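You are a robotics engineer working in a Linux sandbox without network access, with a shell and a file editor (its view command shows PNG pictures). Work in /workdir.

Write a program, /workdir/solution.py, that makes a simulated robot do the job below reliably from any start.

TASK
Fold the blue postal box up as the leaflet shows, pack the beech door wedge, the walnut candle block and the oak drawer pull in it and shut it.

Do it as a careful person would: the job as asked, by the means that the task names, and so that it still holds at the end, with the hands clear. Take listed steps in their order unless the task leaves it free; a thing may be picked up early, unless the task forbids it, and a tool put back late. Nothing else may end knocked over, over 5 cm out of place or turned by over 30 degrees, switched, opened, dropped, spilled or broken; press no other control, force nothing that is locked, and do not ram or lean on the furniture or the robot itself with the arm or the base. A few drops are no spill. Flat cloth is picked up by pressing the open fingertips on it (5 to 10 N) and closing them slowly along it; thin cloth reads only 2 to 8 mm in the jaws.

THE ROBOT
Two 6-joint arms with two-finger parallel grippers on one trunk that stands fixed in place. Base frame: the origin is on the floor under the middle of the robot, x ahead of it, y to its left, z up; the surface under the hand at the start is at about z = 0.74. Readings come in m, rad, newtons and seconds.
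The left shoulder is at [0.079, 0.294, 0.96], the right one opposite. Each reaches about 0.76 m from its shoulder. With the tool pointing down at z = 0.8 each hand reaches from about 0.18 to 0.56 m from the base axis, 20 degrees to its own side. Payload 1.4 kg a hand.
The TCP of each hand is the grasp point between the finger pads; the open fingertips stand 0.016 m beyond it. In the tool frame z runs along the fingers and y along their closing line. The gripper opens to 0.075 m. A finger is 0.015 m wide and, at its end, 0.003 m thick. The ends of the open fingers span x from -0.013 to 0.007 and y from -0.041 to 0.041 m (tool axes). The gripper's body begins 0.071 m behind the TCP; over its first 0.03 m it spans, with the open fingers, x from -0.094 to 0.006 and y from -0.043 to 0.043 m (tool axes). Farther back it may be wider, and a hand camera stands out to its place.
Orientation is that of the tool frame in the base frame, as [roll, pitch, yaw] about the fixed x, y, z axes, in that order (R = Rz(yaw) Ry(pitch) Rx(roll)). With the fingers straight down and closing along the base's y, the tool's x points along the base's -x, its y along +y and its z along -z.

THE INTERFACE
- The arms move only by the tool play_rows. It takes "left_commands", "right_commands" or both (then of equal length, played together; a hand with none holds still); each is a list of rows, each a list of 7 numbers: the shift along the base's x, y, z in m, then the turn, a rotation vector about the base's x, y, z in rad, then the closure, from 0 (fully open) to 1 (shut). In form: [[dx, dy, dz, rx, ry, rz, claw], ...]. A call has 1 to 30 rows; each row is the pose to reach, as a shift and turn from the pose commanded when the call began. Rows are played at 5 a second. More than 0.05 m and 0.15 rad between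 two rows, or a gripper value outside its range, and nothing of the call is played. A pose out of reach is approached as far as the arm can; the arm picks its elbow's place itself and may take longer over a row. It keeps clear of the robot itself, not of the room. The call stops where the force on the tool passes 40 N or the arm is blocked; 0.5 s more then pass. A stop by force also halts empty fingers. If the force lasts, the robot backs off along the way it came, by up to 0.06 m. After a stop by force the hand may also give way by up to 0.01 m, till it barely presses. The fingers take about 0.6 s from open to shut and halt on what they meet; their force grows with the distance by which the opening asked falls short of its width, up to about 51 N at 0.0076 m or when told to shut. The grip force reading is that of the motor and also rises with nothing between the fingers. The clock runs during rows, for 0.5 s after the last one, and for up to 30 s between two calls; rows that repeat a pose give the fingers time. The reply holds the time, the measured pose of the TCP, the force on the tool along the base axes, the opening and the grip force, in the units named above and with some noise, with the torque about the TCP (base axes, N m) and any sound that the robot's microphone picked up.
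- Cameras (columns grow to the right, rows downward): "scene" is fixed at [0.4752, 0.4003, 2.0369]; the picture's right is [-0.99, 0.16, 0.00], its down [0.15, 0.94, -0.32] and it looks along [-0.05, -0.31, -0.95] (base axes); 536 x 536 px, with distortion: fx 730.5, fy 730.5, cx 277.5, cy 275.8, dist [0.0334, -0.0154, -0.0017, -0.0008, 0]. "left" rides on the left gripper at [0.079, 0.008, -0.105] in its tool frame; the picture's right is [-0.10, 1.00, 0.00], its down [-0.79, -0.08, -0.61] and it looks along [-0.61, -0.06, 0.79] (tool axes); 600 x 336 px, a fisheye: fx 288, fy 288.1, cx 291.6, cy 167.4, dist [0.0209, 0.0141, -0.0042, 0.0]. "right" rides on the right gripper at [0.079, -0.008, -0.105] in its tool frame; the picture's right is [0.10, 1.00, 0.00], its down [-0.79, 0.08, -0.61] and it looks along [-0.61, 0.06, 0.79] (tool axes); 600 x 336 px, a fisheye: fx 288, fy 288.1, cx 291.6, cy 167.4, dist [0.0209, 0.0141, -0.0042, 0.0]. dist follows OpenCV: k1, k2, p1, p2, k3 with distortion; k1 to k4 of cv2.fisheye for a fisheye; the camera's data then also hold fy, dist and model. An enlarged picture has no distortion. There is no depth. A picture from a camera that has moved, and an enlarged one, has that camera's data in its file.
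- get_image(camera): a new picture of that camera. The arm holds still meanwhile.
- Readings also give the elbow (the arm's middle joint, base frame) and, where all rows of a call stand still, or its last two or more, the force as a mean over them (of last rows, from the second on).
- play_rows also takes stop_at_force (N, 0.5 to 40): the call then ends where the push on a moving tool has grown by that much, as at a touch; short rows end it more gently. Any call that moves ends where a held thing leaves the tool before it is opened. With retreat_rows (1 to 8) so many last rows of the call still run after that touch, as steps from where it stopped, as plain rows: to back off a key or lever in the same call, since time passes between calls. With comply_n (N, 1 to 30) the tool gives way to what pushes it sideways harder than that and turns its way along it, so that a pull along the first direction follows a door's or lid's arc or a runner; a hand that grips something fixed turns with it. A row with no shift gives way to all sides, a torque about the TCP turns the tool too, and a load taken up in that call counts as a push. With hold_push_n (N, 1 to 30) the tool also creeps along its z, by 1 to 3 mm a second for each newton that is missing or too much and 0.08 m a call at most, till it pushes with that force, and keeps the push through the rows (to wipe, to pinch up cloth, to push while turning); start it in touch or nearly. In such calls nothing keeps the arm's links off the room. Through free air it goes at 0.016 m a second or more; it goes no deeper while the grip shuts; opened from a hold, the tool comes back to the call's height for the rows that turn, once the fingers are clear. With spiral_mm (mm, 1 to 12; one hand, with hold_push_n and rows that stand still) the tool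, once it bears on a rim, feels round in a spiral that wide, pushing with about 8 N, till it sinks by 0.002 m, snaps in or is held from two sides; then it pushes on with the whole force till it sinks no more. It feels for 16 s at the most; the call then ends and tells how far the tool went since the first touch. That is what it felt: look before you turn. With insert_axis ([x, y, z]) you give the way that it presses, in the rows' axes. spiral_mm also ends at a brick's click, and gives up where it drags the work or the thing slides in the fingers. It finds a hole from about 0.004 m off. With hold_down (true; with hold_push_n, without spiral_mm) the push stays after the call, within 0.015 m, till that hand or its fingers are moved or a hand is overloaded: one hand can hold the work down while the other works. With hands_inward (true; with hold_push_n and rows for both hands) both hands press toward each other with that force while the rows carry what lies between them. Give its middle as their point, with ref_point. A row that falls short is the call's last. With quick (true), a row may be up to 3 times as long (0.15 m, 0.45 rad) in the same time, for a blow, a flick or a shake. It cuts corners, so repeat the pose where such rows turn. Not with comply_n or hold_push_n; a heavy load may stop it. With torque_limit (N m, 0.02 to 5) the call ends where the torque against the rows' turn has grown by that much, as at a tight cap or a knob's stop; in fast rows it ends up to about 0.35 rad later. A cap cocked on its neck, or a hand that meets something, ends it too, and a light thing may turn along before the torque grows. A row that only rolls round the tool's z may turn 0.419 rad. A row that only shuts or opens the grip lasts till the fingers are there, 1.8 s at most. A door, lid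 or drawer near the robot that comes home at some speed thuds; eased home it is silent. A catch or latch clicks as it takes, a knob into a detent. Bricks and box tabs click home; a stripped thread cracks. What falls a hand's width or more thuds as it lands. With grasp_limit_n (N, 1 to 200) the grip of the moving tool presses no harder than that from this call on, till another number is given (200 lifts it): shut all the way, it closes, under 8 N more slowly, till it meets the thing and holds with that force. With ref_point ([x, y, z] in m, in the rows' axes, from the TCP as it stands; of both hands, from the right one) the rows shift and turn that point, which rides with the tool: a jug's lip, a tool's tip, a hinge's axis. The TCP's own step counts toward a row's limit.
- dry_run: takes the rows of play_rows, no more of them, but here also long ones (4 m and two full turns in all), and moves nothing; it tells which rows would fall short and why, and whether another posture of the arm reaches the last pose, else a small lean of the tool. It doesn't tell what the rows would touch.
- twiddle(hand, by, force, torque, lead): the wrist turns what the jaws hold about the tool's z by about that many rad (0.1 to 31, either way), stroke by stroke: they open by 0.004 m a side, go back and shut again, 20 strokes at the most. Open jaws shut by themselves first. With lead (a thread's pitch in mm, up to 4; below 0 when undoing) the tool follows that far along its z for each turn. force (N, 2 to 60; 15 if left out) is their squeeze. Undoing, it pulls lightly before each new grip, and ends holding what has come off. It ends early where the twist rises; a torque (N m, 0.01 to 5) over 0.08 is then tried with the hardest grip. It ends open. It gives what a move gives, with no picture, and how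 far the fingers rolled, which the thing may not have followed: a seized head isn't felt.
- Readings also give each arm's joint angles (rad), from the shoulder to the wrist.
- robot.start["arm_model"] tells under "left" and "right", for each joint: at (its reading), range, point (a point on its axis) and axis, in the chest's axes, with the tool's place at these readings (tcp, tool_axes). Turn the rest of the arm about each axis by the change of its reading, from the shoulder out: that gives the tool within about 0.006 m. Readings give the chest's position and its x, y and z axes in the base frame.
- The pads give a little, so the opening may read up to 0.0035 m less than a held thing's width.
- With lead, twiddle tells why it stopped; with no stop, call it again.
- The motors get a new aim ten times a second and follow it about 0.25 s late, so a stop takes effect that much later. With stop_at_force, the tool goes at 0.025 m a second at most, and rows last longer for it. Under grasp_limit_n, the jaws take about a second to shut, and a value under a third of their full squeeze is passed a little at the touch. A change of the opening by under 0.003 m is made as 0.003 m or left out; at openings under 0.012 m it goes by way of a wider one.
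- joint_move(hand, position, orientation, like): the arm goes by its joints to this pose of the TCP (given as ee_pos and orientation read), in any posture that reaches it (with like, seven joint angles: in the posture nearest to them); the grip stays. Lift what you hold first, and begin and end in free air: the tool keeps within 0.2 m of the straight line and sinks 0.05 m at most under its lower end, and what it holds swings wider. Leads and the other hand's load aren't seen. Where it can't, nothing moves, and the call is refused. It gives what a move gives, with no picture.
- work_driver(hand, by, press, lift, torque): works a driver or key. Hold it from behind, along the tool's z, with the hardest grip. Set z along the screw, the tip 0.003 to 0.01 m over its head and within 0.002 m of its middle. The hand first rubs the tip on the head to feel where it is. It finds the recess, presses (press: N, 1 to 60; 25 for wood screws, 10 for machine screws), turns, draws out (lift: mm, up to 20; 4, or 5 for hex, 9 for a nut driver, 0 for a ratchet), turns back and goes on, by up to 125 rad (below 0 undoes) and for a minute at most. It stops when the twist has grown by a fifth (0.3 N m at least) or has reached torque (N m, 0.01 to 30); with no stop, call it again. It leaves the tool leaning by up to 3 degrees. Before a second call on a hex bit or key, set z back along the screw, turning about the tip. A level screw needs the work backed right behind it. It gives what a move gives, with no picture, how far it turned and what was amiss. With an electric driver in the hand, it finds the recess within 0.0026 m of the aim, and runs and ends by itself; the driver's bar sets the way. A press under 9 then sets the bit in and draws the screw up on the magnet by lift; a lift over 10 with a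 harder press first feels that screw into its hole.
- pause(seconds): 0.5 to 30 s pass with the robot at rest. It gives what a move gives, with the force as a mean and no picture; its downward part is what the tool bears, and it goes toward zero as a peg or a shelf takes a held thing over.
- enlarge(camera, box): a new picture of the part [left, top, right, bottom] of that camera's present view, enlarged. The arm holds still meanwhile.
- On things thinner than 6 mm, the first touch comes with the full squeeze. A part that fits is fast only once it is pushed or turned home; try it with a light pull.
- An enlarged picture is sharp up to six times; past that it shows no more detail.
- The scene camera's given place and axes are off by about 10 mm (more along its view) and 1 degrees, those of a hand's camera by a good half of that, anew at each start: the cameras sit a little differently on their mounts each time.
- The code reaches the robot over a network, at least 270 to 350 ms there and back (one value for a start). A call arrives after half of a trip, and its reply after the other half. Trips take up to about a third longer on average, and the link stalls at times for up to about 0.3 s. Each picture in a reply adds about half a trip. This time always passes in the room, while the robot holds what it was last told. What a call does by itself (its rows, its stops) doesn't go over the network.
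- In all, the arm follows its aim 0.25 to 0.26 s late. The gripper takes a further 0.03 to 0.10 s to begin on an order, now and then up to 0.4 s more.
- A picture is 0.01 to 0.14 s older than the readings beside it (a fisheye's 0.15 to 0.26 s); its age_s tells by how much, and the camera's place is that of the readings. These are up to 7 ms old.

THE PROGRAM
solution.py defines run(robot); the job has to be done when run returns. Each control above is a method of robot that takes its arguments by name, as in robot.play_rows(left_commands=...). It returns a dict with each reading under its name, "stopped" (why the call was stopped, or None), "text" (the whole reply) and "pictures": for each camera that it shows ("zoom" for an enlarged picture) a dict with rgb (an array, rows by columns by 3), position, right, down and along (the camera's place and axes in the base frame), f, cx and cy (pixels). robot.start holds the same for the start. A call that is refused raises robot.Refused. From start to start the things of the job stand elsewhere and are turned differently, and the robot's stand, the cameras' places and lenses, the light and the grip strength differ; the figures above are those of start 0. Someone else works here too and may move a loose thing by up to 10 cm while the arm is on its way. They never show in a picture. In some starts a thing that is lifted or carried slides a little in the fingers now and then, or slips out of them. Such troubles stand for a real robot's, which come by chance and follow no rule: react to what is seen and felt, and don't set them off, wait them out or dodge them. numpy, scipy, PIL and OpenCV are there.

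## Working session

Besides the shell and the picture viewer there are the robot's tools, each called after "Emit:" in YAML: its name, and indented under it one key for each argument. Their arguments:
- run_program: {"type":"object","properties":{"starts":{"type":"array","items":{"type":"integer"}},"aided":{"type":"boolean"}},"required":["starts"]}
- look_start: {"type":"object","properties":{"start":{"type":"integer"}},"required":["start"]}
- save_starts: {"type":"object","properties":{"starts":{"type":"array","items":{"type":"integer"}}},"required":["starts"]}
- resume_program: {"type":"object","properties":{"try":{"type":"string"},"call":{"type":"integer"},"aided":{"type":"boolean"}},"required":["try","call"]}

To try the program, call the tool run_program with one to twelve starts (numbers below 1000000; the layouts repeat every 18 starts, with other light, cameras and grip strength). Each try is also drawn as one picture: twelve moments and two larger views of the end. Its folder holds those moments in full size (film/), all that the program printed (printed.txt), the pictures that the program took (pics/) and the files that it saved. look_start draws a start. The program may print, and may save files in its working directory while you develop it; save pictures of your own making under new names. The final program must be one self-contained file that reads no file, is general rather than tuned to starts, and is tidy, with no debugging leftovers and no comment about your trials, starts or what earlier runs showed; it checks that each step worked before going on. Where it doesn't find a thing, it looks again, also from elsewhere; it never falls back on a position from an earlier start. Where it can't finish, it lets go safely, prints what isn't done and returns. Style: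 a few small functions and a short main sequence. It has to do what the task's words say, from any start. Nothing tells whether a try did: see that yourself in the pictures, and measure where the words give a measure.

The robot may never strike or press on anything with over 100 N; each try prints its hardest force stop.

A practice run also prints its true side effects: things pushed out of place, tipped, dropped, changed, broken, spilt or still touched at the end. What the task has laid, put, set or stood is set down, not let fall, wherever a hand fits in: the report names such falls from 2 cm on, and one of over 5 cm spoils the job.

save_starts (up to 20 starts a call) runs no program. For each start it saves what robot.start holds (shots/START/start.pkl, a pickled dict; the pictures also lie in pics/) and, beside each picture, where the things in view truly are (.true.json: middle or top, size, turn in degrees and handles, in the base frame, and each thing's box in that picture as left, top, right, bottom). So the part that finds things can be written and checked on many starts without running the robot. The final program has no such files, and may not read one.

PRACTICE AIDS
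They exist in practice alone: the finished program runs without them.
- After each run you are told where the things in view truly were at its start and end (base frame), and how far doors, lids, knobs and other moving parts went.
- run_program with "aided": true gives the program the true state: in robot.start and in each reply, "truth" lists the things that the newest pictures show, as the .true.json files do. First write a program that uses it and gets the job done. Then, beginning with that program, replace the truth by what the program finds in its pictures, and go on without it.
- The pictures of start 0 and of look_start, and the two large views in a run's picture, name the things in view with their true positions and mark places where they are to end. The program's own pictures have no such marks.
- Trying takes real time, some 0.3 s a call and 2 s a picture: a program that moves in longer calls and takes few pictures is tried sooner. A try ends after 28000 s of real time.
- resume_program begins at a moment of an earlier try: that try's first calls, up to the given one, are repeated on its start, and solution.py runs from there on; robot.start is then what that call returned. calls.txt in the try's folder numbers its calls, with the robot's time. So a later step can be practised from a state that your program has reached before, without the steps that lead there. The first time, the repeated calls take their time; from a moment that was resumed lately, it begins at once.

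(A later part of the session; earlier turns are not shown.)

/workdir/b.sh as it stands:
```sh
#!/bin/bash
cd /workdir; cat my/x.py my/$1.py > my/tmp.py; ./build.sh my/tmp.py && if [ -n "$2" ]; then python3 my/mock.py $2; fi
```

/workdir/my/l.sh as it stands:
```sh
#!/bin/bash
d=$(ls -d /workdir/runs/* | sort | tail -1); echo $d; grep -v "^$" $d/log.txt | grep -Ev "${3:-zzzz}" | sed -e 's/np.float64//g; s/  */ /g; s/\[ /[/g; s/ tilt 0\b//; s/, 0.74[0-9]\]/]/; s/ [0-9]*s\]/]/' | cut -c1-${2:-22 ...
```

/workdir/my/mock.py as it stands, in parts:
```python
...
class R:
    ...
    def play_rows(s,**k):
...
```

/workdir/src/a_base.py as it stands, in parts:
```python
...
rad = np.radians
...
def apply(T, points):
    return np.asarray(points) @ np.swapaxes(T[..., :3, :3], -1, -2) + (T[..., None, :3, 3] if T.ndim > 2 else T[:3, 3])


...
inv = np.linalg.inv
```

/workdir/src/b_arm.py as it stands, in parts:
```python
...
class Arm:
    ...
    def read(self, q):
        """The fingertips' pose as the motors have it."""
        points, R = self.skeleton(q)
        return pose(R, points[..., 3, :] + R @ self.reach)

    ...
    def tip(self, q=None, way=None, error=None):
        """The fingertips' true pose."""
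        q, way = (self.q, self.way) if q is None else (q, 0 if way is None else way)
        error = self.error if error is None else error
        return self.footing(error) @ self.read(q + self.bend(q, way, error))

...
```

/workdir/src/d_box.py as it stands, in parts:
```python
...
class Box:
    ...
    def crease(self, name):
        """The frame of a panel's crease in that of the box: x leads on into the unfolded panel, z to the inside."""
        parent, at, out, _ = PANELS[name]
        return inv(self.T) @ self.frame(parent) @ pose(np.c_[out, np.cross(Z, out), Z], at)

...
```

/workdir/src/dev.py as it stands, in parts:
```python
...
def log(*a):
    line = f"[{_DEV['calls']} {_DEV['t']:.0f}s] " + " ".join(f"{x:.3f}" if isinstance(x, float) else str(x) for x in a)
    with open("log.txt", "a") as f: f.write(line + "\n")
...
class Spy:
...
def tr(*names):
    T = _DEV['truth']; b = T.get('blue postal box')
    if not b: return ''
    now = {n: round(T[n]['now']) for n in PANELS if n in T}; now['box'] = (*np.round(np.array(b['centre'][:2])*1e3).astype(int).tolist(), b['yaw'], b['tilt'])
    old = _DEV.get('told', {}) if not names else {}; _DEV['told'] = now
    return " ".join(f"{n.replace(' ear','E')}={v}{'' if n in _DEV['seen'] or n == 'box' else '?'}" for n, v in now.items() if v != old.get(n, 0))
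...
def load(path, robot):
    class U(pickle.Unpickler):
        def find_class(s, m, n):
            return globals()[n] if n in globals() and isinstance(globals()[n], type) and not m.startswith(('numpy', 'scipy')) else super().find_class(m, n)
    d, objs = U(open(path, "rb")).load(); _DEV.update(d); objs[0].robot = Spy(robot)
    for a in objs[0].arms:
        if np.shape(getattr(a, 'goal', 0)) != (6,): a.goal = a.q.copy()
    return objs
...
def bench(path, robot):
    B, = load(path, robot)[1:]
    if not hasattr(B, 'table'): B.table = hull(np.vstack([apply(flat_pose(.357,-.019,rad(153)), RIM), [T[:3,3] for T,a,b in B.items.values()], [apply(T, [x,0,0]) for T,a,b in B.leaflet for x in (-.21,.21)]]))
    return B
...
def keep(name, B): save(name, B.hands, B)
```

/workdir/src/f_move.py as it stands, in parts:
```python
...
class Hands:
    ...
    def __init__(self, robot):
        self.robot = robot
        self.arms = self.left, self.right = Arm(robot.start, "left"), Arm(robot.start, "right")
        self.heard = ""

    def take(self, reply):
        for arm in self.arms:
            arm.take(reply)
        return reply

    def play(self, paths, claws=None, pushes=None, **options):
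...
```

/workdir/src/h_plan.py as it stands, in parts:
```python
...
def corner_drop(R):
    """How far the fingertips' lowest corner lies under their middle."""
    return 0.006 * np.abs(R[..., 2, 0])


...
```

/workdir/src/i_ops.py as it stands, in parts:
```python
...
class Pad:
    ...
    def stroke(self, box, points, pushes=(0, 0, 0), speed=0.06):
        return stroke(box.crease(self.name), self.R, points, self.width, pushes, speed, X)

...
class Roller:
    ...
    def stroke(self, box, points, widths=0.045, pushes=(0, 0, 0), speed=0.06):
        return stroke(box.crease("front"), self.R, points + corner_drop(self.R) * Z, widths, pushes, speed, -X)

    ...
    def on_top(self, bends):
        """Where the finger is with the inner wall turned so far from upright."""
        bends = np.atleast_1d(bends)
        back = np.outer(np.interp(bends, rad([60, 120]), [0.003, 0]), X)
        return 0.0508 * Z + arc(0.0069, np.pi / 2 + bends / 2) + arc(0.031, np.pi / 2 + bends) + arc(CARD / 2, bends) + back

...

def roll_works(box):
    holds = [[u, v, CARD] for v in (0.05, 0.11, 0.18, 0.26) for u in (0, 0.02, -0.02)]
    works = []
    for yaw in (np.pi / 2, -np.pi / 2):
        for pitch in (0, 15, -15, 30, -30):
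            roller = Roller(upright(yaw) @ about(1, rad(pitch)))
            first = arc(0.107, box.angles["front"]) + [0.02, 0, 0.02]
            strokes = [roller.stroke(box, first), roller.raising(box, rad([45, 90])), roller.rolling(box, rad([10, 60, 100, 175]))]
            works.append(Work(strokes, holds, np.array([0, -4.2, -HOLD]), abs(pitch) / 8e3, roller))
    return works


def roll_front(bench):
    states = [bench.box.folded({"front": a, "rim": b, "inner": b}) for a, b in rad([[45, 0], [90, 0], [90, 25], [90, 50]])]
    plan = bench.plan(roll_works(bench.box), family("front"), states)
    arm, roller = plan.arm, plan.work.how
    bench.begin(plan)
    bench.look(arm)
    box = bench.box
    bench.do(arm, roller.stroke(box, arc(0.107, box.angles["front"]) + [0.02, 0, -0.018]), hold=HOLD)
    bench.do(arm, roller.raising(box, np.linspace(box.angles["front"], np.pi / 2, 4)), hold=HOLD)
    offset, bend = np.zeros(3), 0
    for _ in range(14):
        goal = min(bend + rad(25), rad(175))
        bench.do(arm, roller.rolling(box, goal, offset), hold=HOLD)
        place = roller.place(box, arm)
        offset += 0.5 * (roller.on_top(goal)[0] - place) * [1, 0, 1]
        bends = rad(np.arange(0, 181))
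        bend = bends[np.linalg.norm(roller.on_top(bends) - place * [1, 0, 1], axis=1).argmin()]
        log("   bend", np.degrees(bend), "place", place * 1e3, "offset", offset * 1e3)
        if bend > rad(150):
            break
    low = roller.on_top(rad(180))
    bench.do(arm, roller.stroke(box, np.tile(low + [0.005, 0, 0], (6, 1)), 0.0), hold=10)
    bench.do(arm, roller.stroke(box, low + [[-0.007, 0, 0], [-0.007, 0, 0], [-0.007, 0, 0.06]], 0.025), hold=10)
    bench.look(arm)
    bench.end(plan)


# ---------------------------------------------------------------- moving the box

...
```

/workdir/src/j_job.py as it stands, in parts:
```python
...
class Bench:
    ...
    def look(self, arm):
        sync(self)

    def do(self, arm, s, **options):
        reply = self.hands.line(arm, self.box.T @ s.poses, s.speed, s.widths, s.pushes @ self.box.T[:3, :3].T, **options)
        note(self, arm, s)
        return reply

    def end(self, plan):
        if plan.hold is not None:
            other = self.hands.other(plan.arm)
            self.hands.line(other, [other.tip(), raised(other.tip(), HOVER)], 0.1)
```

```bash
cd /workdir && cat my/z.py my/x.py my/mock.py my/off.py build.sh; python3 my/z.py - left; cat runs/037_start6/log.txt | cut -c1-400
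```

```text
import cv2,glob,sys,numpy as np
d=sys.argv[1] if len(sys.argv)>1 and sys.argv[1]!='-' else sorted(glob.glob('runs/*'))[-1]
pat=sys.argv[2] if len(sys.argv)>2 else 'zoom'
f=sorted(glob.glob(f'{d}/pics/*{pat}*.png')); f=[x for x in f if '/000_' not in x]
if len(sys.argv)>3: f=eval('f['+sys.argv[3]+']')
W=int(sys.argv[4]) if len(sys.argv)>4 else 400
ims=[cv2.imread(x) for x in f]; ims=[cv2.putText(cv2.resize(i,(W,int(W*i.shape[0]/i.shape[1])),interpolation=cv2.INTER_AREA),x.split('/')[-1][:-4],(4,16),0,.5,(0,255,255)) for i,x in zip(ims,f)]
h=max(i.shape[0] for i in ims); ims=[np.pad(i,((0,h-i.shape[0]),(0,0),(0,0))) for i in ims]
n=min(len(ims),max(1,1600//W)); ims+=[0*ims[0]]*(-len(ims)%n)
cv2.imwrite('my/a.png',np.vstack([np.hstack(ims[i:i+n]) for i in range(0,len(ims),n)]))
def fixtip(H):
    for a in H.arms:
        a.reach=a.reach+[0,0,.002]; a.mount=pose(p=[0,0,-.002])@a.mount; del a.lag; a.push=np.zeros(3)
"""kinematic-only rehearsal of solution.py (needs a load() of a checkpoint)"""
import runpy,os,sys,numpy as np,shutil
os.makedirs('/tmp/mock',exist_ok=True); os.chdir('/tmp/mock')
if os.path.exists('log.txt'): os.remove('log.txt')
G={'__name__':'<run_path>'}; exec(compile(open('/workdir/solution.py').read(),'solution.py','exec'),G)
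H={}
old=G['load']
def load(p,r):
    o=old(p,r); H['h']=o[0]; G['_DEV']['mock']=True; return o
G['load']=load
class R:
    start={}; Refused=Exception; t=0
    def rep(s): return dict(stopped=None,text='',pictures={'zoom':None,'left':None,'right':None},t=s.t)
    def play_rows(s,**k):
        r=s.rep()
        for a in H['h'].arms:
            rows=k.get(a.side+'_commands')
            if rows is None: continue
            rows=np.array(rows); assert len(rows)<=30
            d=np.diff(np.vstack([np.zeros(7),rows]),axis=0); assert np.linalg.norm(d[:,:3],axis=1).max()<.05
            T=a.read(a.aim)@G['pose'](p=[0,0,-.018]); T=G['pose'](G['turn'](rows[-1,3:6])@T[:3,:3],T[:3,3]+rows[-1,:3])@G['pose'](p=[0,0,.018])
            e=a.error; a.error=e*0; q=a.solve(T)[0]; a.error=e
            q=q-a.lag(q,a.way)
            r.update({a.side+'_joint angles':np.insert(q,2,0),a.side+'_grip_width':.075*(1-rows[-1,6]),a.side+'_force':[0,0,0]}); n=len(rows)
        s.t+=n*.2+.85; r['t']=s.t
        return r
    def __getattr__(s,n): return lambda **k:s.rep()
G['run'](R())
L=open('log.txt').read().split('\n'); print('\n'.join(l[:200] for l in L[-int(sys.argv[1]) if len(sys.argv)>1 else -4:]))
"""offline: exec solution.py namespace, then a snippet"""
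import os,sys,numpy as np
os.makedirs('/tmp/mock',exist_ok=True); os.chdir('/tmp/mock')
import glob
src=''.join(open(f).read() for f in sorted(glob.glob('/workdir/src/[a-z]_*.py')))+open('/workdir/src/dev.py').read()+open('/workdir/my/x.py').read()
G={'__name__':'<run_path>'}; exec(compile(src,'solution.py','exec'),G)
G['log']=lambda *a:print(*[('%.3f'%x if isinstance(x,float) else x) for x in a]); G['publish']()
class R: start={}; Refused=Exception
G['ck']=lambda run,name:G['bench'](glob.glob('/workdir/runs/%03d_*'%run)[0]+'/ck_%s.pkl'%name,R())
exec(compile(open('/workdir/'+sys.argv[1]).read() if len(sys.argv)>1 else sys.stdin.read(),'snip','exec'),G)
#!/bin/bash
# usage: build.sh experiment.py
cd /workdir; cat src/[a-z]_*.py src/dev.py $1 > solution.py; python3 -c "
import runpy; runpy.run_path('solution.py')"
[0 545s] front=90 rim=71 inner=109 side+=88 backE+=85 frontE+=90 side-=88 backE-=94 frontE-=90 box=(346, 3, 158.0, 0)
[0 545s] [('name', 'blue postal box inner wall'), ('centre', [0.374, 0.073, 0.77]), ('handles', [[0.374, 0.073, 0.752]]), ('moves', 'turns'), ('axis', [0.93, -0.37, 0.0]), ('pivot', [0.374, 0.073, 0.795]), ('now', 109.0), ('shut_open', [90.0, 0.0])]
[2 547s] down [0.3706, 0.07, 0.7775] [2.9, -4.7, 0.1] 0.008 58.200 front=90 rim=71 inner=109 side+=88 backE+=85 frontE+=90 side
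[3 549s] down [0.3705, 0.07, 0.7765] [2.9, -4.5, 6.2] 0.008 57.500 front=90 rim=71 inner=109 side+=88 backE+=85 frontE+=90 side
[4 550s] down [0.3705, 0.0701, 0.7757] [1.1, -2.5, 13.5] 0.008 58.300 front=90 rim=71 inner=109 side+=88 backE+=85 frontE+=90 side
[5 552s] loose [0.3713, 0.0695, 0.763] [-0.3, -0.8, 6.1] 0.009 26.700 front=90 rim=72 inner=108 side+=88 backE+=85 frontE+=90 side
[6 554s] loose [0.3743, 0.0672, 0.7637] [0.8, -0.5, 1.6] 0.012 0.100 front=90 rim=72 inner=106 side+=88 backE+=85 frontE+=90 side
[7 555s] tight [0.3744, 0.0681, 0.7635] [0.2, -1.1, 4.8] 0.008 58.300 front=90 rim=73 inner=107 side+=88 backE+=85 frontE+=90 side
[8 557s] down [0.3747, 0.0679, 0.7627] [-1.8, 0.4, 10.2] 0.008 57.900 front=90 rim=73 inner=107 side+=88 backE+=85 frontE+=90 side
[10 559s] up [0.3721, 0.0742, 0.7647] [2.7, -1.9, -3.7] 0.025 0.000 front=90 rim=73 inner=106 side+=88 backE+=85 frontE+=90 side
[11 561s] up [0.3686, 0.0766, 0.8029] [-0.1, 1.2, -2.9] 0.025 0.100 front=90 rim=73 inner=106 side+=88 backE+=85 frontE+=90 side
```

View /workdir/my/a.png

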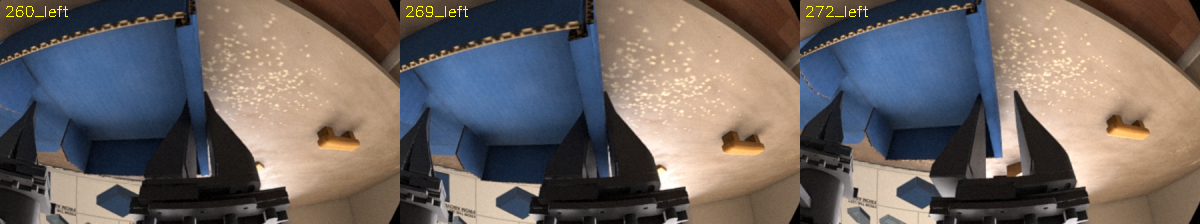

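```bash
cd /workdir && grep -ril "click\|sound\|thud" runs/*/*.txt shots/6/* start0 2>/dev/null | head; python3 - <<'E'
import pickle
s=pickle.load(open('shots/6/start.pkl','rb')); print(s.keys()); print(s['text'][:1500])
import json,glob
for f in glob.glob('shots/6/pics/*scene*.true.json'):
    for t in json.load(open(f)): 
        if 'box' in t['name'] and ('wall' in t['name'] or t['name']=='blue postal box' or 'lid' in t['name']): print(t)
E
```

```text
shots/6/start.pkl
dict_keys(['stopped', 'text', 't', 'left_ee_pos', 'left_orientation', 'left_force', 'left_torque', 'left_grip_width', 'left_grasp_force', 'left_joint angles', 'left_elbow', 'right_ee_pos', 'right_orientation', 'right_force', 'right_torque', 'right_grip_width', 'right_grasp_force', 'right_joint angles', 'right_elbow', 'chest position', 'chest axes', 'pictures', 'arm_model'])
t: 0.0
left_ee_pos: [0.3077, 0.1342, 0.9838]
left_orientation: [3.138, 0.012, 3.129]
left_force: [-0.6, 0.3, -0.2]
left_torque: [-0.01, -0.06, 0.0]
left_grip_width: 0.0749
left_grasp_force: 0.1
left_joint angles: [0.522, 0.234, 0.0, 1.546, 1.351, 1.58, 0.51]
left_elbow: [0.1301, 0.259, 1.2171]
right_ee_pos: [0.3016, -0.1417, 1.021]
right_orientation: [3.128, -0.002, -3.133]
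right_force: [1.4, 0.0, -0.5]
right_torque: [0.02, -0.03, 0.02]
right_grip_width: 0.0749
right_grasp_force: 0.2
right_joint angles: [0.501, 0.218, 0.0, 1.421, 1.499, 1.559, 0.492]
right_elbow: [0.1279, -0.2629, 1.2179]
chest position: [0.0001, 0.0001, 0.9599]
chest axes: [[1.0, -0.0002, 0.0], [0.0002, 1.0, 0.0], [0.0, 0.0, 1.0]]
  File "<stdin>", line 6, in <module>
TypeError: string indices must be integers, not 'str'
```

```bash
cd /workdir && python3 - <<'E'
import json,glob
for f in glob.glob('shots/6/pics/*scene*.true.json'):
    d=json.load(open(f)); print(d.keys())
    for k,v in d.items():
        if isinstance(v,list):
            for t in v: print(t)
        else: print(k,v)
E
```

```text
dict_keys(['time_s', 'things'])
time_s 0.0
{'name': 'blue postal box', 'centre': [0.357, -0.019, 0.741], 'size': [0.173, 0.163, 0.003], 'yaw': 153.0, 'tilt': 0, 'foot_top_z': [0.74, 0.743], 'box': [227, 265, 352, 344]}
{'name': 'beech door wedge', 'centre': [0.608, 0.043, 0.754], 'size': [0.1, 0.032, 0.028], 'yaw': 100.0, 'tilt': 0, 'foot_top_z': [0.74, 0.768], 'box': [111, 333, 160, 400]}
{'name': 'blue postal box inside', 'top': [0.356, -0.02, 0.743], 'size': [0.146, 0.126], 'yaw': 153.0}
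{'name': 'walnut candle block', 'centre': [0.675, -0.045, 0.754], 'size': [0.054, 0.054, 0.028], 'yaw': 155.0, 'tilt': 0, 'foot_top_z': [0.74, 0.768], 'box': [50, 313, 103, 354]}
{'name': 'oak drawer pull', 'centre': [0.562, 0.226, 0.754], 'size': [0.1, 0.022, 0.028], 'yaw': 47.0, 'tilt': 0, 'foot_top_z': [0.74, 0.768], 'box': [170, 423, 227, 500]}
{'name': 'blue postal box right front ear', 'centre': [0.305, 0.128, 0.741], 'handles': [[0.319, 0.146, 0.741]], 'moves': 'turns', 'axis': [0.89, -0.45, 0.0], 'pivot': [0.291, 0.102, 0.741], 'now': -0.0, 'shut_open': [90.0, 0.0], 'box': [347, 342, 381, 376]}
{'name': 'blue postal box front wall', 'centre': [0.405, 0.077, 0.741], 'moves': 'turns', 'axis': [0.89, -0.45, 0.0], 'pivot': [0.393, 0.054, 0.741], 'now': -0.0, 'shut_open': [90.0, 0.0], 'box': [219, 333, 347, 370]}
{'name': 'blue postal box wall top', 'centre': [0.418, 0.103, 0.741], 'moves': 'turns', 'axis': [0.89, -0.45, 0.0], 'pivot': [0.416, 0.1, 0.741], 'now': -0.0, 'shut_open': [90.0, 0.0], 'box': [221, 358, 343, 372]}
{'name': 'blue postal box right side', 'centre': [0.256, 0.032, 0.741], 'moves': 'turns', 'axis': [0.45, 0.89, 0.0], 'pivot': [0.279, 0.02, 0.741], 'now': 0.0, 'shut_open': [90.0, 0.0], 'box': [347, 274, 383, 346]}
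{'name': 'blue postal box inner wall', 'centre': [0.431, 0.128, 0.741], 'handles': [[0.438, 0.144, 0.741]], 'moves': 'turns', 'axis': [0.89, -0.45, 0.0], 'pivot': [0.419, 0.106, 0.741], 'now': -0.0, 'shut_open': [90.0, 0.0], 'box': [217, 361, 343, 402]}
{'name': 'blue postal box back wall', 'centre': [0.308, -0.115, 0.741], 'moves': 'turns', 'axis': [-0.89, 0.45, 0.0], 'pivot': [0.32, -0.092, 0.741], 'now': -0.0, 'shut_open': [90.0, 0.0], 'box': [246, 247, 352, 273]}
{'name': 'blue postal box lid', 'centre': [0.262, -0.206, 0.741], 'moves': 'turns', 'axis': [-0.89, 0.45, 0.0], 'pivot': [0.297, -0.137, 0.741], 'now': 0.0, 'shut_open': [90.0, 0.0], 'box': [254, 201, 352, 254]}
{'name': 'blue postal box left back ear', 'centre': [0.409, -0.165, 0.741], 'handles': [[0.39, -0.18, 0.741]], 'moves': 'turns', 'axis': [-0.89, 0.45, 0.0], 'pivot': [0.422, -0.139, 0.741], 'now': 0.0, 'shut_open': [90.0, 0.0], 'box': [217, 244, 250, 267]}
{'name': 'blue postal box left lid wing', 'centre': [0.352, -0.254, 0.741], 'handles': [[0.36, -0.272, 0.741]], 'moves': 'turns', 'axis': [-0.45, -0.89, 0.0], 'pivot': [0.336, -0.243, 0.741], 'now': 0.0, 'shut_open': [90.0, 0.0], 'box': [235, 202, 266, 246]}
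{'name': 'blue postal box right back ear', 'centre': [0.209, -0.064, 0.741], 'handles': [[0.202, -0.085, 0.741]], 'moves': 'turns', 'axis': [-0.89, 0.45, 0.0], 'pivot': [0.221, -0.038, 0.741], 'now': 0.0, 'shut_open': [90.0, 0.0], 'box': [353, 253, 381, 277]}
{'name': 'blue postal box right lid wing', 'centre': [0.17, -0.163, 0.741], 'handles': [[0.151, -0.167, 0.741]], 'moves': 'turns', 'axis': [0.45, 0.89, 0.0], 'pivot': [0.189, -0.169, 0.741], 'now': 0.0, 'shut_open': [90.0, 0.0], 'box': [350, 222, 376, 253]}
```

View /workdir/runs/037_start6/film.png

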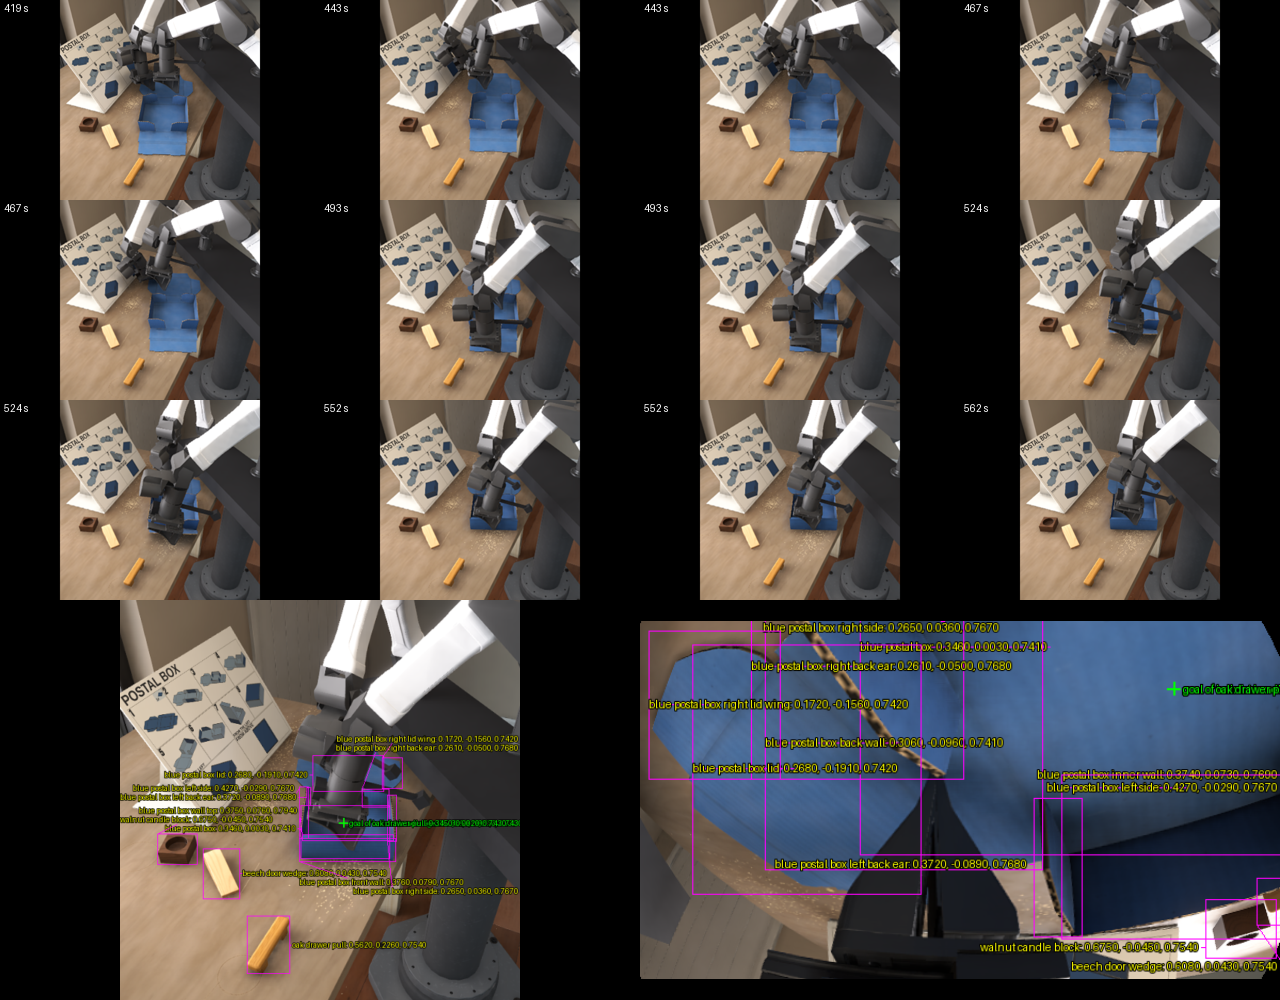

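```bash
cd /workdir && cat > my/e17.py <<'E'
def main(robot):
    r=Spy(robot); log(tr(1)); K=set(robot.start)
    def go(tag,d,claw,n=3,**k):
        a=r.play_rows(left_commands=[[*(np.array(d)*min(1,(i+1)/2)),0,0,0,claw] for i in range(n)],**k)
        log(tag,a['left_ee_pos'],a['left_force'],a['left_grip_width'],a['left_grasp_force'],tr('x')[:100], set(a)-K)
        return a
    a=go('loose',[0,0,0],1-.0085/.075); log(a['text'])
    go('loose',[0,0,0],1-.0115/.075); go('tight',[0,0,0],1); go('down',[0,0,-.01],1)
    go('up',[0,0,.03],1-.025/.075,4); go('up',[0,0,.04],1-.025/.075,4); a=go('up',[0,0,.03],1-.025/.075,4)
    for i in range(2):
        a=go('over',np.r_[np.array([.3744,.0681])-a['left_ee_pos'][:2],0],1,5)
    for i in range(6):
        a=go('press',[0,0,-.012],1,4)
    log(a['text'])
    r.get_image(camera='left')
    go('up',[0,0,.08],1,4)
    r.get_image(camera='left')
E
./b.sh e17
```

```text
(no output)
```

Emit:
resume_program:
  try: "037_start6"
  call: 215
  aided: true

```text
start 6: the program ran to its end; ended at 580 s after 18 calls; force stops 0; side effects: post box back is still touched; picture: runs/038_start6/film.png
truly, at the start (base frame, m): blue postal box middle [0.357, -0.019, 0.741], turned 153.0 degrees; beech door wedge middle [0.608, 0.043, 0.754], turned 100.0 degrees; blue postal box inside top [0.356, -0.02, 0.743], turned 153.0 degrees; walnut candle block middle [0.675, -0.045, 0.754], turned 155.0 degrees; oak drawer pull middle [0.562, 0.226, 0.754], turned 47.0 degrees; blue postal box right front ear middle [0.305, 0.128, 0.741], turned to -0.0 degrees (shut 90.0, open 0.0); blue postal box front wall middle [0.405, 0.077, 0.741], turned to -0.0 degrees (shut 90.0, open 0.0); blue postal box wall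 top middle [0.418, 0.103, 0.741], turned to -0.0 degrees (shut 90.0, open 0.0); blue postal box right side middle [0.256, 0.032, 0.741], turned to 0.0 degrees (shut 90.0, open 0.0); blue postal box inner wall middle [0.431, 0.128, 0.741], turned to -0.0 degrees (shut 90.0, open 0.0); blue postal box back wall middle [0.308, -0.115, 0.741], turned to -0.0 degrees (shut 90.0, open 0.0); blue postal box lid middle [0.262, -0.206, 0.741], turned to 0.0 degrees (shut 90.0, open 0.0); blue postal box left back ear middle [0.409, -0.165, 0.741], turned to 0.0 degrees (shut 90.0, open 0.0); blue postal box left lid wing middle [0.352, -0.254, 0.741], turned to 0.0 degrees (shut 90.0, open 0.0); blue postal box right back ear middle [0.209, -0.064, 0.741], turned to 0.0 degrees (shut 90.0, open 0.0); blue postal box right lid wing middle [0.17, -0.163, 0.741], turned to 0.0 degrees (shut 90.0, open 0.0)
truly, at the end (base frame, m): blue postal box middle [0.346, 0.003, 0.741], turned 158.0 degrees; beech door wedge middle [0.608, 0.043, 0.754], turned 100.0 degrees; blue postal box inside top [0.345, 0.002, 0.743], turned 158.0 degrees; walnut candle block middle [0.675, -0.045, 0.754], turned 155.0 degrees; oak drawer pull middle [0.562, 0.226, 0.754], turned 47.0 degrees; blue postal box back wall middle [0.306, -0.096, 0.741], turned to 0.0 degrees (shut 90.0, open 0.0); blue postal box wall top middle [0.375, 0.076, 0.793], turned to 83.7 degrees (shut 90.0, open 0.0); blue postal box right back ear middle [0.261, -0.05, 0.767], turned to 84.6 degrees (shut 90.0, open 0.0); blue postal box inner wall middle [0.374, 0.073, 0.768], turned to 95.4 degrees (shut 90.0, open 0.0); blue postal box front wall middle [0.377, 0.079, 0.767], turned to 89.5 degrees (shut 90.0, open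 0.0); blue postal box left back ear middle [0.372, -0.089, 0.767], turned to 93.6 degrees (shut 90.0, open 0.0); blue postal box right front ear middle [0.322, 0.098, 0.768], turned to 89.6 degrees (shut 90.0, open 0.0); blue postal box lid middle [0.268, -0.191, 0.741], turned to 0.0 degrees (shut 90.0, open 0.0); blue postal box right side middle [0.265, 0.036, 0.767], turned to 88.9 degrees (shut 90.0, open 0.0); blue postal box left side middle [0.427, -0.029, 0.767], turned to 88.9 degrees (shut 90.0, open 0.0); blue postal box right lid wing middle [0.172, -0.156, 0.742], turned to 0.2 degrees (shut 90.0, open 0.0)
truly, parts that move: blue postal box right front ear turns from 90 (shut) to 0 (open) degrees: -0 at the start, -0 to 90.7 on the way, 89.6 at the end; blue postal box front wall turns from 90 (shut) to 0 (open) degrees: -0 at the start, -0 to 90.5 on the way, 89.5 at the end; blue postal box wall top turns from 90 (shut) to 0 (open) degrees: -0 at the start, -0 to 83.7 on the way, 83.7 at the end; blue postal box right side turns from 90 (shut) to 0 (open) degrees: 0 at the start, 0 to 88.9 on the way, 88.9 at the end; blue postal box inner wall turns from 90 (shut) to 0 (open) degrees: -0 at the start, -0 to 109 on the way, 95.4 at the end; blue postal box back wall turns from 90 (shut) to 0 (open) degrees: -0 at the start, -0 to -0 on the way, 0 at the end; blue postal box lid turns from 90 (shut) to 0 (open) degrees: 0 at the start, 0 to 0 on the way, 0 at the end; blue postal box left back ear turns from 90 (shut) to 0 (open) degrees: 0 at the start, 0 to 93.6 on the way, 93.6 at the end
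```

```bash
cd /workdir && my/l.sh 70 250 "^(right|chest|left_(or|tor|joint|elb))"
```

```text
/workdir/runs/038_start6
[0] front=90 rim=71 inner=109 side+=88 backE+=85 frontE+=90 side-=88 backE-=94 box=(346, 4, 158.0, 0)
[1] loose [0.3714, 0.0692, 0.7634] [0.5, -0.2, 6.3] 0.009 27.000 front=90 rim=72 inner=108 side+=88 backE+=85 frontE+=90 side-=88 backE-=94 box=(346, 3, 158.0, 0) {'right_mean force', 'left_mean force'}
[1] t: 552.4
left_ee_pos: [0.3714, 0.0692, 0.7634]
left_force: [0.5, -0.2, 6.3]
left_mean force: [0.03, -1.07, 6.56]
left_grip_width: 0.0087
left_grasp_force: 27.0
left joints allow a turn about the tool's z of: [0.873, -1.745]
stops so far: 3
[2] loose [0.3743, 0.0672, 0.7634] [0.0, -1.5, 2.6] 0.012 0.000 front=90 rim=72 inner=106 side+=88 backE+=85 frontE+=90 side-=88 backE-=94 box=(346, 3, 158.0, 0) {'right_mean force', 'left_mean force'}
[3] tight [0.3746, 0.0679, 0.7634] [-0.5, -0.7, 4.6] 0.008 57.600 front=90 rim=73 inner=107 side+=88 backE+=85 frontE+=90 side-=88 backE-=94 box=(346, 3, 158.0, 0) {'right_mean force', 'left_mean force'}
[4] down [0.3742, 0.0679, 0.7626] [-2.1, 0.9, 10.4] 0.008 58.500 front=90 rim=73 inner=107 side+=88 backE+=85 frontE+=90 side-=88 backE-=94 box=(346, 3, 158.0, 0) set()
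[5] up [0.3723, 0.0742, 0.7646] [2.6, -1.4, -3.5] 0.025 0.100 front=90 rim=73 inner=106 side+=88 backE+=85 frontE+=90 side-=88 backE-=94 box=(346, 3, 158.0, 0) {'right_mean force', 'left_mean force'}
[6] up [0.3682, 0.0769, 0.8028] [0.0, 1.1, -4.0] 0.025 0.100 front=90 rim=73 inner=106 side+=88 backE+=85 frontE+=90 side-=88 backE-=94 box=(346, 3, 158.0, 0) {'right_mean force', 'left_mean force'}
[7] up [0.3683, 0.0773, 0.8324] [-0.3, 0.8, -2.6] 0.025 0.100 front=90 rim=73 inner=106 side+=88 backE+=85 frontE+=90 side-=88 backE-=94 box=(346, 3, 158.0, 0) {'right_mean force', 'left_mean force'}
[8] over [0.3786, 0.0671, 0.8444] [-2.5, 3.7, -0.5] 0.000 39.500 front=90 rim=73 inner=106 side+=88 backE+=85 frontE+=90 side-=88 backE-=94 box=(346, 3, 158.0, 0) {'right_mean force', 'left_mean force'}
[9] over [0.3775, 0.0656, 0.8448] [2.3, 0.1, -0.6] 0.000 39.700 front=90 rim=73 inner=106 side+=88 backE+=85 frontE+=90 side-=88 backE-=94 box=(346, 4, 158.0, 0) {'right_mean force', 'left_mean force'}
[10] press [0.3782, 0.0645, 0.8426] [2.3, 0.3, 3.3] 0.000 39.500 front=90 rim=73 inner=106 side+=88 backE+=85 frontE+=90 side-=88 backE-=94 box=(346, 4, 158.0, 0) {'right_mean force', 'left_mean force'}
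[11] press [0.3773, 0.0646, 0.8312] [1.4, 1.0, 3.2] 0.000 40.100 front=90 rim=73 inner=106 side+=88 backE+=85 frontE+=90 side-=88 backE-=94 box=(346, 4, 158.0, 0) {'right_mean force', 'left_mean force'}
[12] press [0.3779, 0.0638, 0.8194] [0.8, -0.6, 2.8] 0.000 40.200 front=90 rim=73 inner=106 side+=88 backE+=85 frontE+=90 side-=88 backE-=94 box=(346, 4, 158.0, 0) {'right_mean force', 'left_mean force'}
[13] press [0.378, 0.0635, 0.8154] [0.4, 0.9, 7.6] 0.000 39.500 front=90 rim=76 inner=102 side+=89 backE+=85 frontE+=90 side-=89 backE-=94 box=(346, 4, 158.0, 0) {'right_mean force', 'left_mean force'}
[14] TEXT ['heard: click, click']
[14] press [0.3781, 0.0632, 0.8142] [-0.4, 2.2, 14.7] 0.000 39.500 front=90 rim=81 inner=98 side+=89 backE+=85 frontE+=90 side-=89 backE-=94 box=(346, 4, 158.0, 0) {'right_mean force', 'left_mean force', 'heard'}
[15] press [0.3778, 0.0624, 0.8129] [-3.6, 3.4, 20.9] 0.000 39.800 front=90 rim=82 inner=97 side+=89 backE+=85 frontE+=91 side-=89 backE-=94 box=(346, 3, 158.0, 0) {'right_mean force', 'left_mean force'}
[15] t: 576.7
left_ee_pos: [0.3778, 0.0624, 0.8129]
left_force: [-3.6, 3.4, 20.9]
left_mean force: [-3.07, 2.76, 20.74]
left_grip_width: 0.0
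left_grasp_force: 39.8
left joints allow a turn about the tool's z of: [1.222, -1.745]
stops so far: 3
[17] up [0.3711, 0.069, 0.8396] [0.6, 2.0, -3.1] 0.000 40.000 front=90 rim=84 inner=95 side+=89 backE+=85 frontE+=90 side-=89 backE-=94 box=(346, 3, 158.0, 0) {'right_mean force', 'left_mean force'}
```

```bash
cd /workdir && grep -v "^$" runs/036_start6/log.txt | sed -e 's/np.float64//g; s/  */ /g; s/\[ /[/g' | cut -c1-200 | tail -32
```

```text
[195 508s] at [20 -102 96] off [2 1 5] w40 front=59 frontE-=82
[195 508s] angle 67.262 offset [1.408 0. -3.501]
[196 510s] at [20 -80 98] off [2 2 2] w40 front=72 rim=8 inner=7 side+=82 frontE+=86 side-=79 frontE-=85
[196 510s] angle 79.872 offset [1.741 0. -2.904]
[197 511s] 
[198 514s] at [18 -154 135] off [0 1 0] w40 front=36 rim=1 inner=1 frontE+=84 frontE-=82
[199 517s] CHECKPOINT front call 199
[199 517s] front=36 rim=1 inner=1 side+=82 backE+=85 frontE+=84 side-=79 backE-=94 frontE-=82 box=(346, 4, 158.0, 0)
[199 517s] plan ['front'] 0.015 left 0.4s p[-0. -210. 86.] cam -0 lean 15 to -0 HOLD p[-0. 110. 4.] cam -37 lean 12 to -68
[199 517s] route 0.100 2.945 0.000
[200 524s] aim off left 1.587
[200 524s] aim off right 2.680
[202 528s] at [0 -209 49] off [0 1 1] w45 
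[203 532s] at [-2 -107 94] off [-2 3 2] w45 front=86 rim=6 inner=5 frontE+=89 frontE-=88
[204 533s] at [-1 -85 87] off [-1 12 -3] w48 front=93 rim=17 inner=12 side+=81 frontE+=114 frontE-=106
[204 533s] bend 41.000 place [-21.063 -0.947 84.452] offset [5.414 0. 0.907]
[205 535s] at [-1 -73 73] off [-1 10 -1] w49 rim=44 inner=13 frontE+=110 side-=78 frontE-=104
[205 535s] bend 68.000 place [-32.398 -1.168 71.248] offset [7.229 0. 0.566]
[206 536s] at [-1 -70 63] off [-1 7 4] w46 front=92 rim=60 inner=15 side+=82 frontE+=106 side-=82 frontE-=106
[206 536s] bend 84.000 place [-34.022 -1.187 60.902] offset [6.895 0. -2.172]
[207 538s] at [-1 -68 57] off [-1 5 10] w42 rim=55 inner=33 side+=83 side-=83
[207 538s] bend 94.000 place [-34.349 -1.239 54.876] offset [6.636 0. -6.544]
[208 540s] at [-1 -66 53] off [-1 6 16] w36 front=91 rim=58 inner=37 side+=85 frontE+=104 side-=85 frontE-=104
[208 540s] bend 101.000 place [-33.423 -1.208 50.667] offset [6.479 0. -11.585]
[209 541s] at [-1 -67 50] off [-1 6 22] w36 rim=51 inner=53 frontE+=103 frontE-=103
[209 541s] bend 107.000 place [-32.202 -1.076 47.704] offset [6.526 0. -16.975]
[210 543s] at [3 -70 18] off [3 4 -2] w33 front=88 rim=89 inner=60 side+=89 frontE+=90 side-=89 frontE-=90
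[210 543s] bend 154.000 place [-28.395 3.123 15.697] offset [5.551 0. -7.834]
[211 545s] at [2 -78 19] off [2 0 -4] w8 front=90 rim=71 inner=109 side+=88 side-=88 box=(346, 3, 158.0, 0)
[212 548s] at [0 -76 82] off [0 2 0] w25 front=52 rim=46 inner=59 side+=85 frontE+=84 side-=84 frontE-=82 box=(346, 4, 158.0, 0)
[213 550s] CHECKPOINT rolled call 213
[213 550s] front=52 rim=46 inner=59 side+=85 backE+=85 frontE+=84 side-=83 backE-=94 frontE-=82 box=(346, 4, 158.0, 0)
```

```bash
cd /workdir && python3 - <<'E'
import re
p='src/f_move.py'; s=open(p).read()
s=s.replace('''        self.heard = ""
''','''        self.clicks = 0
''').replace('''            arm.take(reply)
        return reply''','''            arm.take(reply)
        self.clicks += str(reply.get("heard", "")).count("click")
        return reply''')
open(p,'w').write(s)
p='src/dev.py'; s=open(p).read()
s=s.replace("    if not hasattr(B, 'table')","    if not hasattr(B.hands, 'clicks'): B.hands.clicks = 0\n    if not hasattr(B, 'table')")
open(p,'w').write(s)
p='src/i_ops.py'; s=open(p).read()
a=s.index("    low = roller.on_top(rad(180))"); b=s.index("# ---------------------------------------------------------------- moving the box")
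s=s[:a]+'''    for s in roller.pinching(box):
        bench.do(arm, s, hold=10)
    wall = roller.middle(box, arm)
    bench.do(arm, roller.centred(box, [wall, wall + 0.065 * Z], 0.018), hold=10)
    bench.look(arm)
    bench.hands.clicks = 0
    top = wall * [1, 1, 0] + [-0.002, 0, 0.054]
    bench.do(arm, roller.centred(box, [top + 0.012 * Z] * 3 + [top], 0, np.outer([0, 0, 0, -2], Z)), hold=10)
    for press in (16, 24, 30):
        bench.do(arm, roller.centred(box, [top] * 2, 0, -press * Z), hold=10)
        if bench.hands.clicks >= 2:
            break
    bench.do(arm, roller.centred(box, [top, top + 0.03 * Z], 0), hold=10)
    bench.look(arm)
    bench.end(plan)


'''+s[b:]
s=s.replace('''

def roll_works(box):''','''
    def middle(self, box, arm):
        return apply(inv(box.T @ box.crease("front")), arm.tip()[:3, 3]) - corner_drop(self.R) * Z

    def centred(self, box, points, widths, pushes=(0, 0, 0), speed=0.06):
        return stroke(box.crease("front"), self.R, points + corner_drop(self.R) * Z, widths, pushes, speed)

    def pinching(self, box):
        """Squeezes the inner wall upright and lets go slowly, so that its tabs drop into their slots."""
        high, low = np.array([-0.0035, 0, 0.02]), np.array([-0.0035, 0, 0.008])
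        return [self.centred(box, [high] * 3, 0.004), self.centred(box, [high, low, low], 0.008, -8 * Z, 0.03),
                self.centred(box, [low] * 2, 0.0115), self.centred(box, [low] * 2, 0.015)]


def roll_works(box):''')
open(p,'w').write(s)
E
cat > my/e18.py <<'E'
def main(robot):
    B=bench('/workdir/runs/036_start6/ck_front.pkl',robot); log(tr(1))
    roll_front(B); keep('rolled',B); log(tr(1))
E
./b.sh e18 12
```

```text
[208 23s]   at [ 25 -84  -7] off [ 25  -6 -18] w8 
[209 24s]   at [  0 -78  11] off [0 0 0] w11 
[210 26s]   at [  0 -78  11] off [0 0 0] w15 
[211 28s]   at [  0 -78  76] off [0 0 0] w18 
[212 30s]   at [  6 -77  52] off [ 6 -1 -5] w0 
[213 32s]   at [ 48 -88  21] off [ 48 -12 -36] w0 
[214 33s]   at [ 73 -95   7] off [ 73 -19 -50] w0 
[215 35s]   at [ 92 -99  -2] off [ 92 -23 -59] w0 
[216 37s]   at [  0 -76  87] off [0 0 0] w0 
[217 39s] CHECKPOINT rolled call 217
[217 39s] front=36? rim=1? inner=1? side+=82? backE+=85? frontE+=84? side-=79? backE-=94? frontE-=82? box=(346, 4, 158.0, 0)
```

Emit:
resume_program:
  try: "036_start6"
  call: 199
  aided: true

```text
start 6: the program ran to its end; ended at 564 s after 22 calls; force stops 0; side effects: none; picture: runs/039_start6/film.png
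truly, at the start (base frame, m): blue postal box middle [0.357, -0.019, 0.741], turned 153.0 degrees; beech door wedge middle [0.608, 0.043, 0.754], turned 100.0 degrees; blue postal box inside top [0.356, -0.02, 0.743], turned 153.0 degrees; walnut candle block middle [0.675, -0.045, 0.754], turned 155.0 degrees; oak drawer pull middle [0.562, 0.226, 0.754], turned 47.0 degrees; blue postal box right front ear middle [0.305, 0.128, 0.741], turned to -0.0 degrees (shut 90.0, open 0.0); blue postal box front wall middle [0.405, 0.077, 0.741], turned to -0.0 degrees (shut 90.0, open 0.0); blue postal box wall top middle [0.418, 0.103, 0.741], turned to -0.0 degrees (shut 90.0, open 0.0); blue postal box right side middle [0.256, 0.032, 0.741], turned to 0.0 degrees (shut 90.0, open 0.0); blue postal box inner wall middle [0.431, 0.128, 0.741], turned to -0.0 degrees (shut 90.0, open 0.0); blue postal box back wall middle [0.308, -0.115, 0.741], turned to -0.0 degrees (shut 90.0, open 0.0); blue postal box lid middle [0.262, -0.206, 0.741], turned to 0.0 degrees (shut 90.0, open 0.0); blue postal box left back ear middle [0.409, -0.165, 0.741], turned to 0.0 degrees (shut 90.0, open 0.0); blue postal box left lid wing middle [0.352, -0.254, 0.741], turned to 0.0 degrees (shut 90.0, open 0.0); blue postal box right back ear middle [0.209, -0.064, 0.741], turned to 0.0 degrees (shut 90.0, open 0.0); blue postal box right lid wing middle [0.17, -0.163, 0.741], turned to 0.0 degrees (shut 90.0, open 0.0)
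truly, at the end (base frame, m): blue postal box middle [0.346, 0.004, 0.741], turned 158.0 degrees; beech door wedge middle [0.608, 0.043, 0.754], turned 100.0 degrees; blue postal box inside top [0.345, 0.002, 0.743], turned 158.0 degrees; walnut candle block middle [0.675, -0.045, 0.754], turned 155.0 degrees; oak drawer pull middle [0.562, 0.226, 0.754], turned 47.0 degrees; blue postal box wall top middle [0.375, 0.077, 0.794], turned to 72.7 degrees (shut 90.0, open 0.0); blue postal box back wall middle [0.306, -0.096, 0.741], turned to 0.0 degrees (shut 90.0, open 0.0); blue postal box inner wall middle [0.374, 0.073, 0.769], turned to 106.1 degrees (shut 90.0, open 0.0); blue postal box front wall middle [0.377, 0.08, 0.767], turned to 89.7 degrees (shut 90.0, open 0.0); blue postal box right back ear middle [0.261, -0.049, 0.768], turned to 84.6 degrees (shut 90.0, open 0.0); blue postal box left back ear middle [0.372, -0.089, 0.768], turned to 93.6 degrees (shut 90.0, open 0.0); blue postal box right front ear middle [0.322, 0.098, 0.768], turned to 89.6 degrees (shut 90.0, open 0.0); blue postal box left front ear middle [0.429, 0.055, 0.768], turned to 89.6 degrees (shut 90.0, open 0.0); blue postal box lid middle [0.268, -0.19, 0.741], turned to -0.0 degrees (shut 90.0, open 0.0); blue postal box right side middle [0.265, 0.037, 0.767], turned to 88.5 degrees (shut 90.0, open 0.0); blue postal box left side middle [0.427, -0.029, 0.767], turned to 88.5 degrees (shut 90.0, open 0.0)
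truly, parts that move: blue postal box right front ear turns from 90 (shut) to 0 (open) degrees: -0 at the start, -0 to 114.1 on the way, 89.6 at the end; blue postal box front wall turns from 90 (shut) to 0 (open) degrees: -0 at the start, -0 to 93.3 on the way, 89.7 at the end; blue postal box wall top turns from 90 (shut) to 0 (open) degrees: -0 at the start, -0.9 to 73.7 on the way, 72.7 at the end; blue postal box right side turns from 90 (shut) to 0 (open) degrees: 0 at the start, 0 to 88.5 on the way, 88.5 at the end; blue postal box inner wall turns from 90 (shut) to 0 (open) degrees: -0 at the start, -0.9 to 107.4 on the way, 106.1 at the end; blue postal box back wall turns from 90 (shut) to 0 (open) degrees: -0 at the start, -1.1 to 4.5 on the way, 0 at the end; blue postal box lid turns from 90 (shut) to 0 (open) degrees: 0 at the start, -0.2 to 1.5 on the way, -0 at the end; blue postal box left back ear turns from 90 (shut) to 0 (open) degrees: 0 at the start, 0 to 162.8 on the way, 93.6 at the end
```

```bash
cd /workdir && my/l.sh 24 200 "route|aim off|bend"
```

```text
/workdir/runs/039_start6
[199] plan ['front'] 0.015 left 0.5s p[-0. -210. 86.] cam -0 lean 15 to -0 HOLD p[-0. 110. 4.] cam -37 lean 12 to -68
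[202] at [1 -210 49] off [1 0 1] w45 
[203] at [-3 -107 94] off [-3 3 2] w45 front=86 rim=6 inner=5 frontE+=89 frontE-=89
[204] at [-1 -84 87] off [-1 12 -2] w48 front=93 rim=16 inner=12 side+=81 frontE+=114 frontE-=106
[205] at [-2 -74 75] off [-2 9 0] w49 rim=43 inner=13 frontE+=109 side-=78 frontE-=103
[206] at [-1 -70 63] off [-1 7 4] w46 front=92 rim=59 inner=15 side+=82 frontE+=105 side-=82 frontE-=106
[207] at [-1 -68 57] off [-1 5 10] w42 rim=54 inner=35 side+=83 side-=83 frontE-=105
[208] at [-2 -66 53] off [-2 7 16] w36 front=91 rim=53 inner=46 side+=85 frontE+=103 side-=85 frontE-=103
[209] at [1 -70 28] off [1 3 1] w33 front=88 rim=73 inner=69 side+=88 frontE+=90 side-=88 frontE-=89
[210] TEXT ['stopped in row 3 (left hand): the held thing left the tool; the commanded pose is now the measured one']
[210] STOPPED stopped in row 3 (left hand): the held thing left the tool; the commanded pose is now the measured one
[210] at [4 -79 16] off [4 1 -2] w16 front=90 rim=72 inner=106 frontE-=90
[211] at [5 -79 18] off [5 -1 -5] w9 rim=73 inner=107 back=1 box=(346, 4, 158.0, 1)
[212] at [5 -77 14] off [5 1 3] w9 rim=74 back=0 box=(346, 4, 158.0, 0)
[213] at [10 -79 4] off [10 -1 -7] w12 rim=73 inner=106
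[214] at [10 -80 5] off [10 -2 -6] w14 
[215] at [12 -83 69] off [1 -3 -1] w18 
[216] at [16 -82 55] off [6 -5 -2] w0 
[217] at [18 -82 52] off [8 -4 -5] w0 
[218] at [22 -83 49] off [12 -5 -9] w0 
[219] at [25 -83 45] off [15 -5 -12] w0 
[220] at [11 -82 86] off [1 -4 -1] w0 
[221] CHECKPOINT rolled call 221
[221] front=90 rim=73 inner=106 side+=88 backE+=85 frontE+=90 side-=88 backE-=94 frontE-=90 box=(346, 4, 158.0, 0)
```

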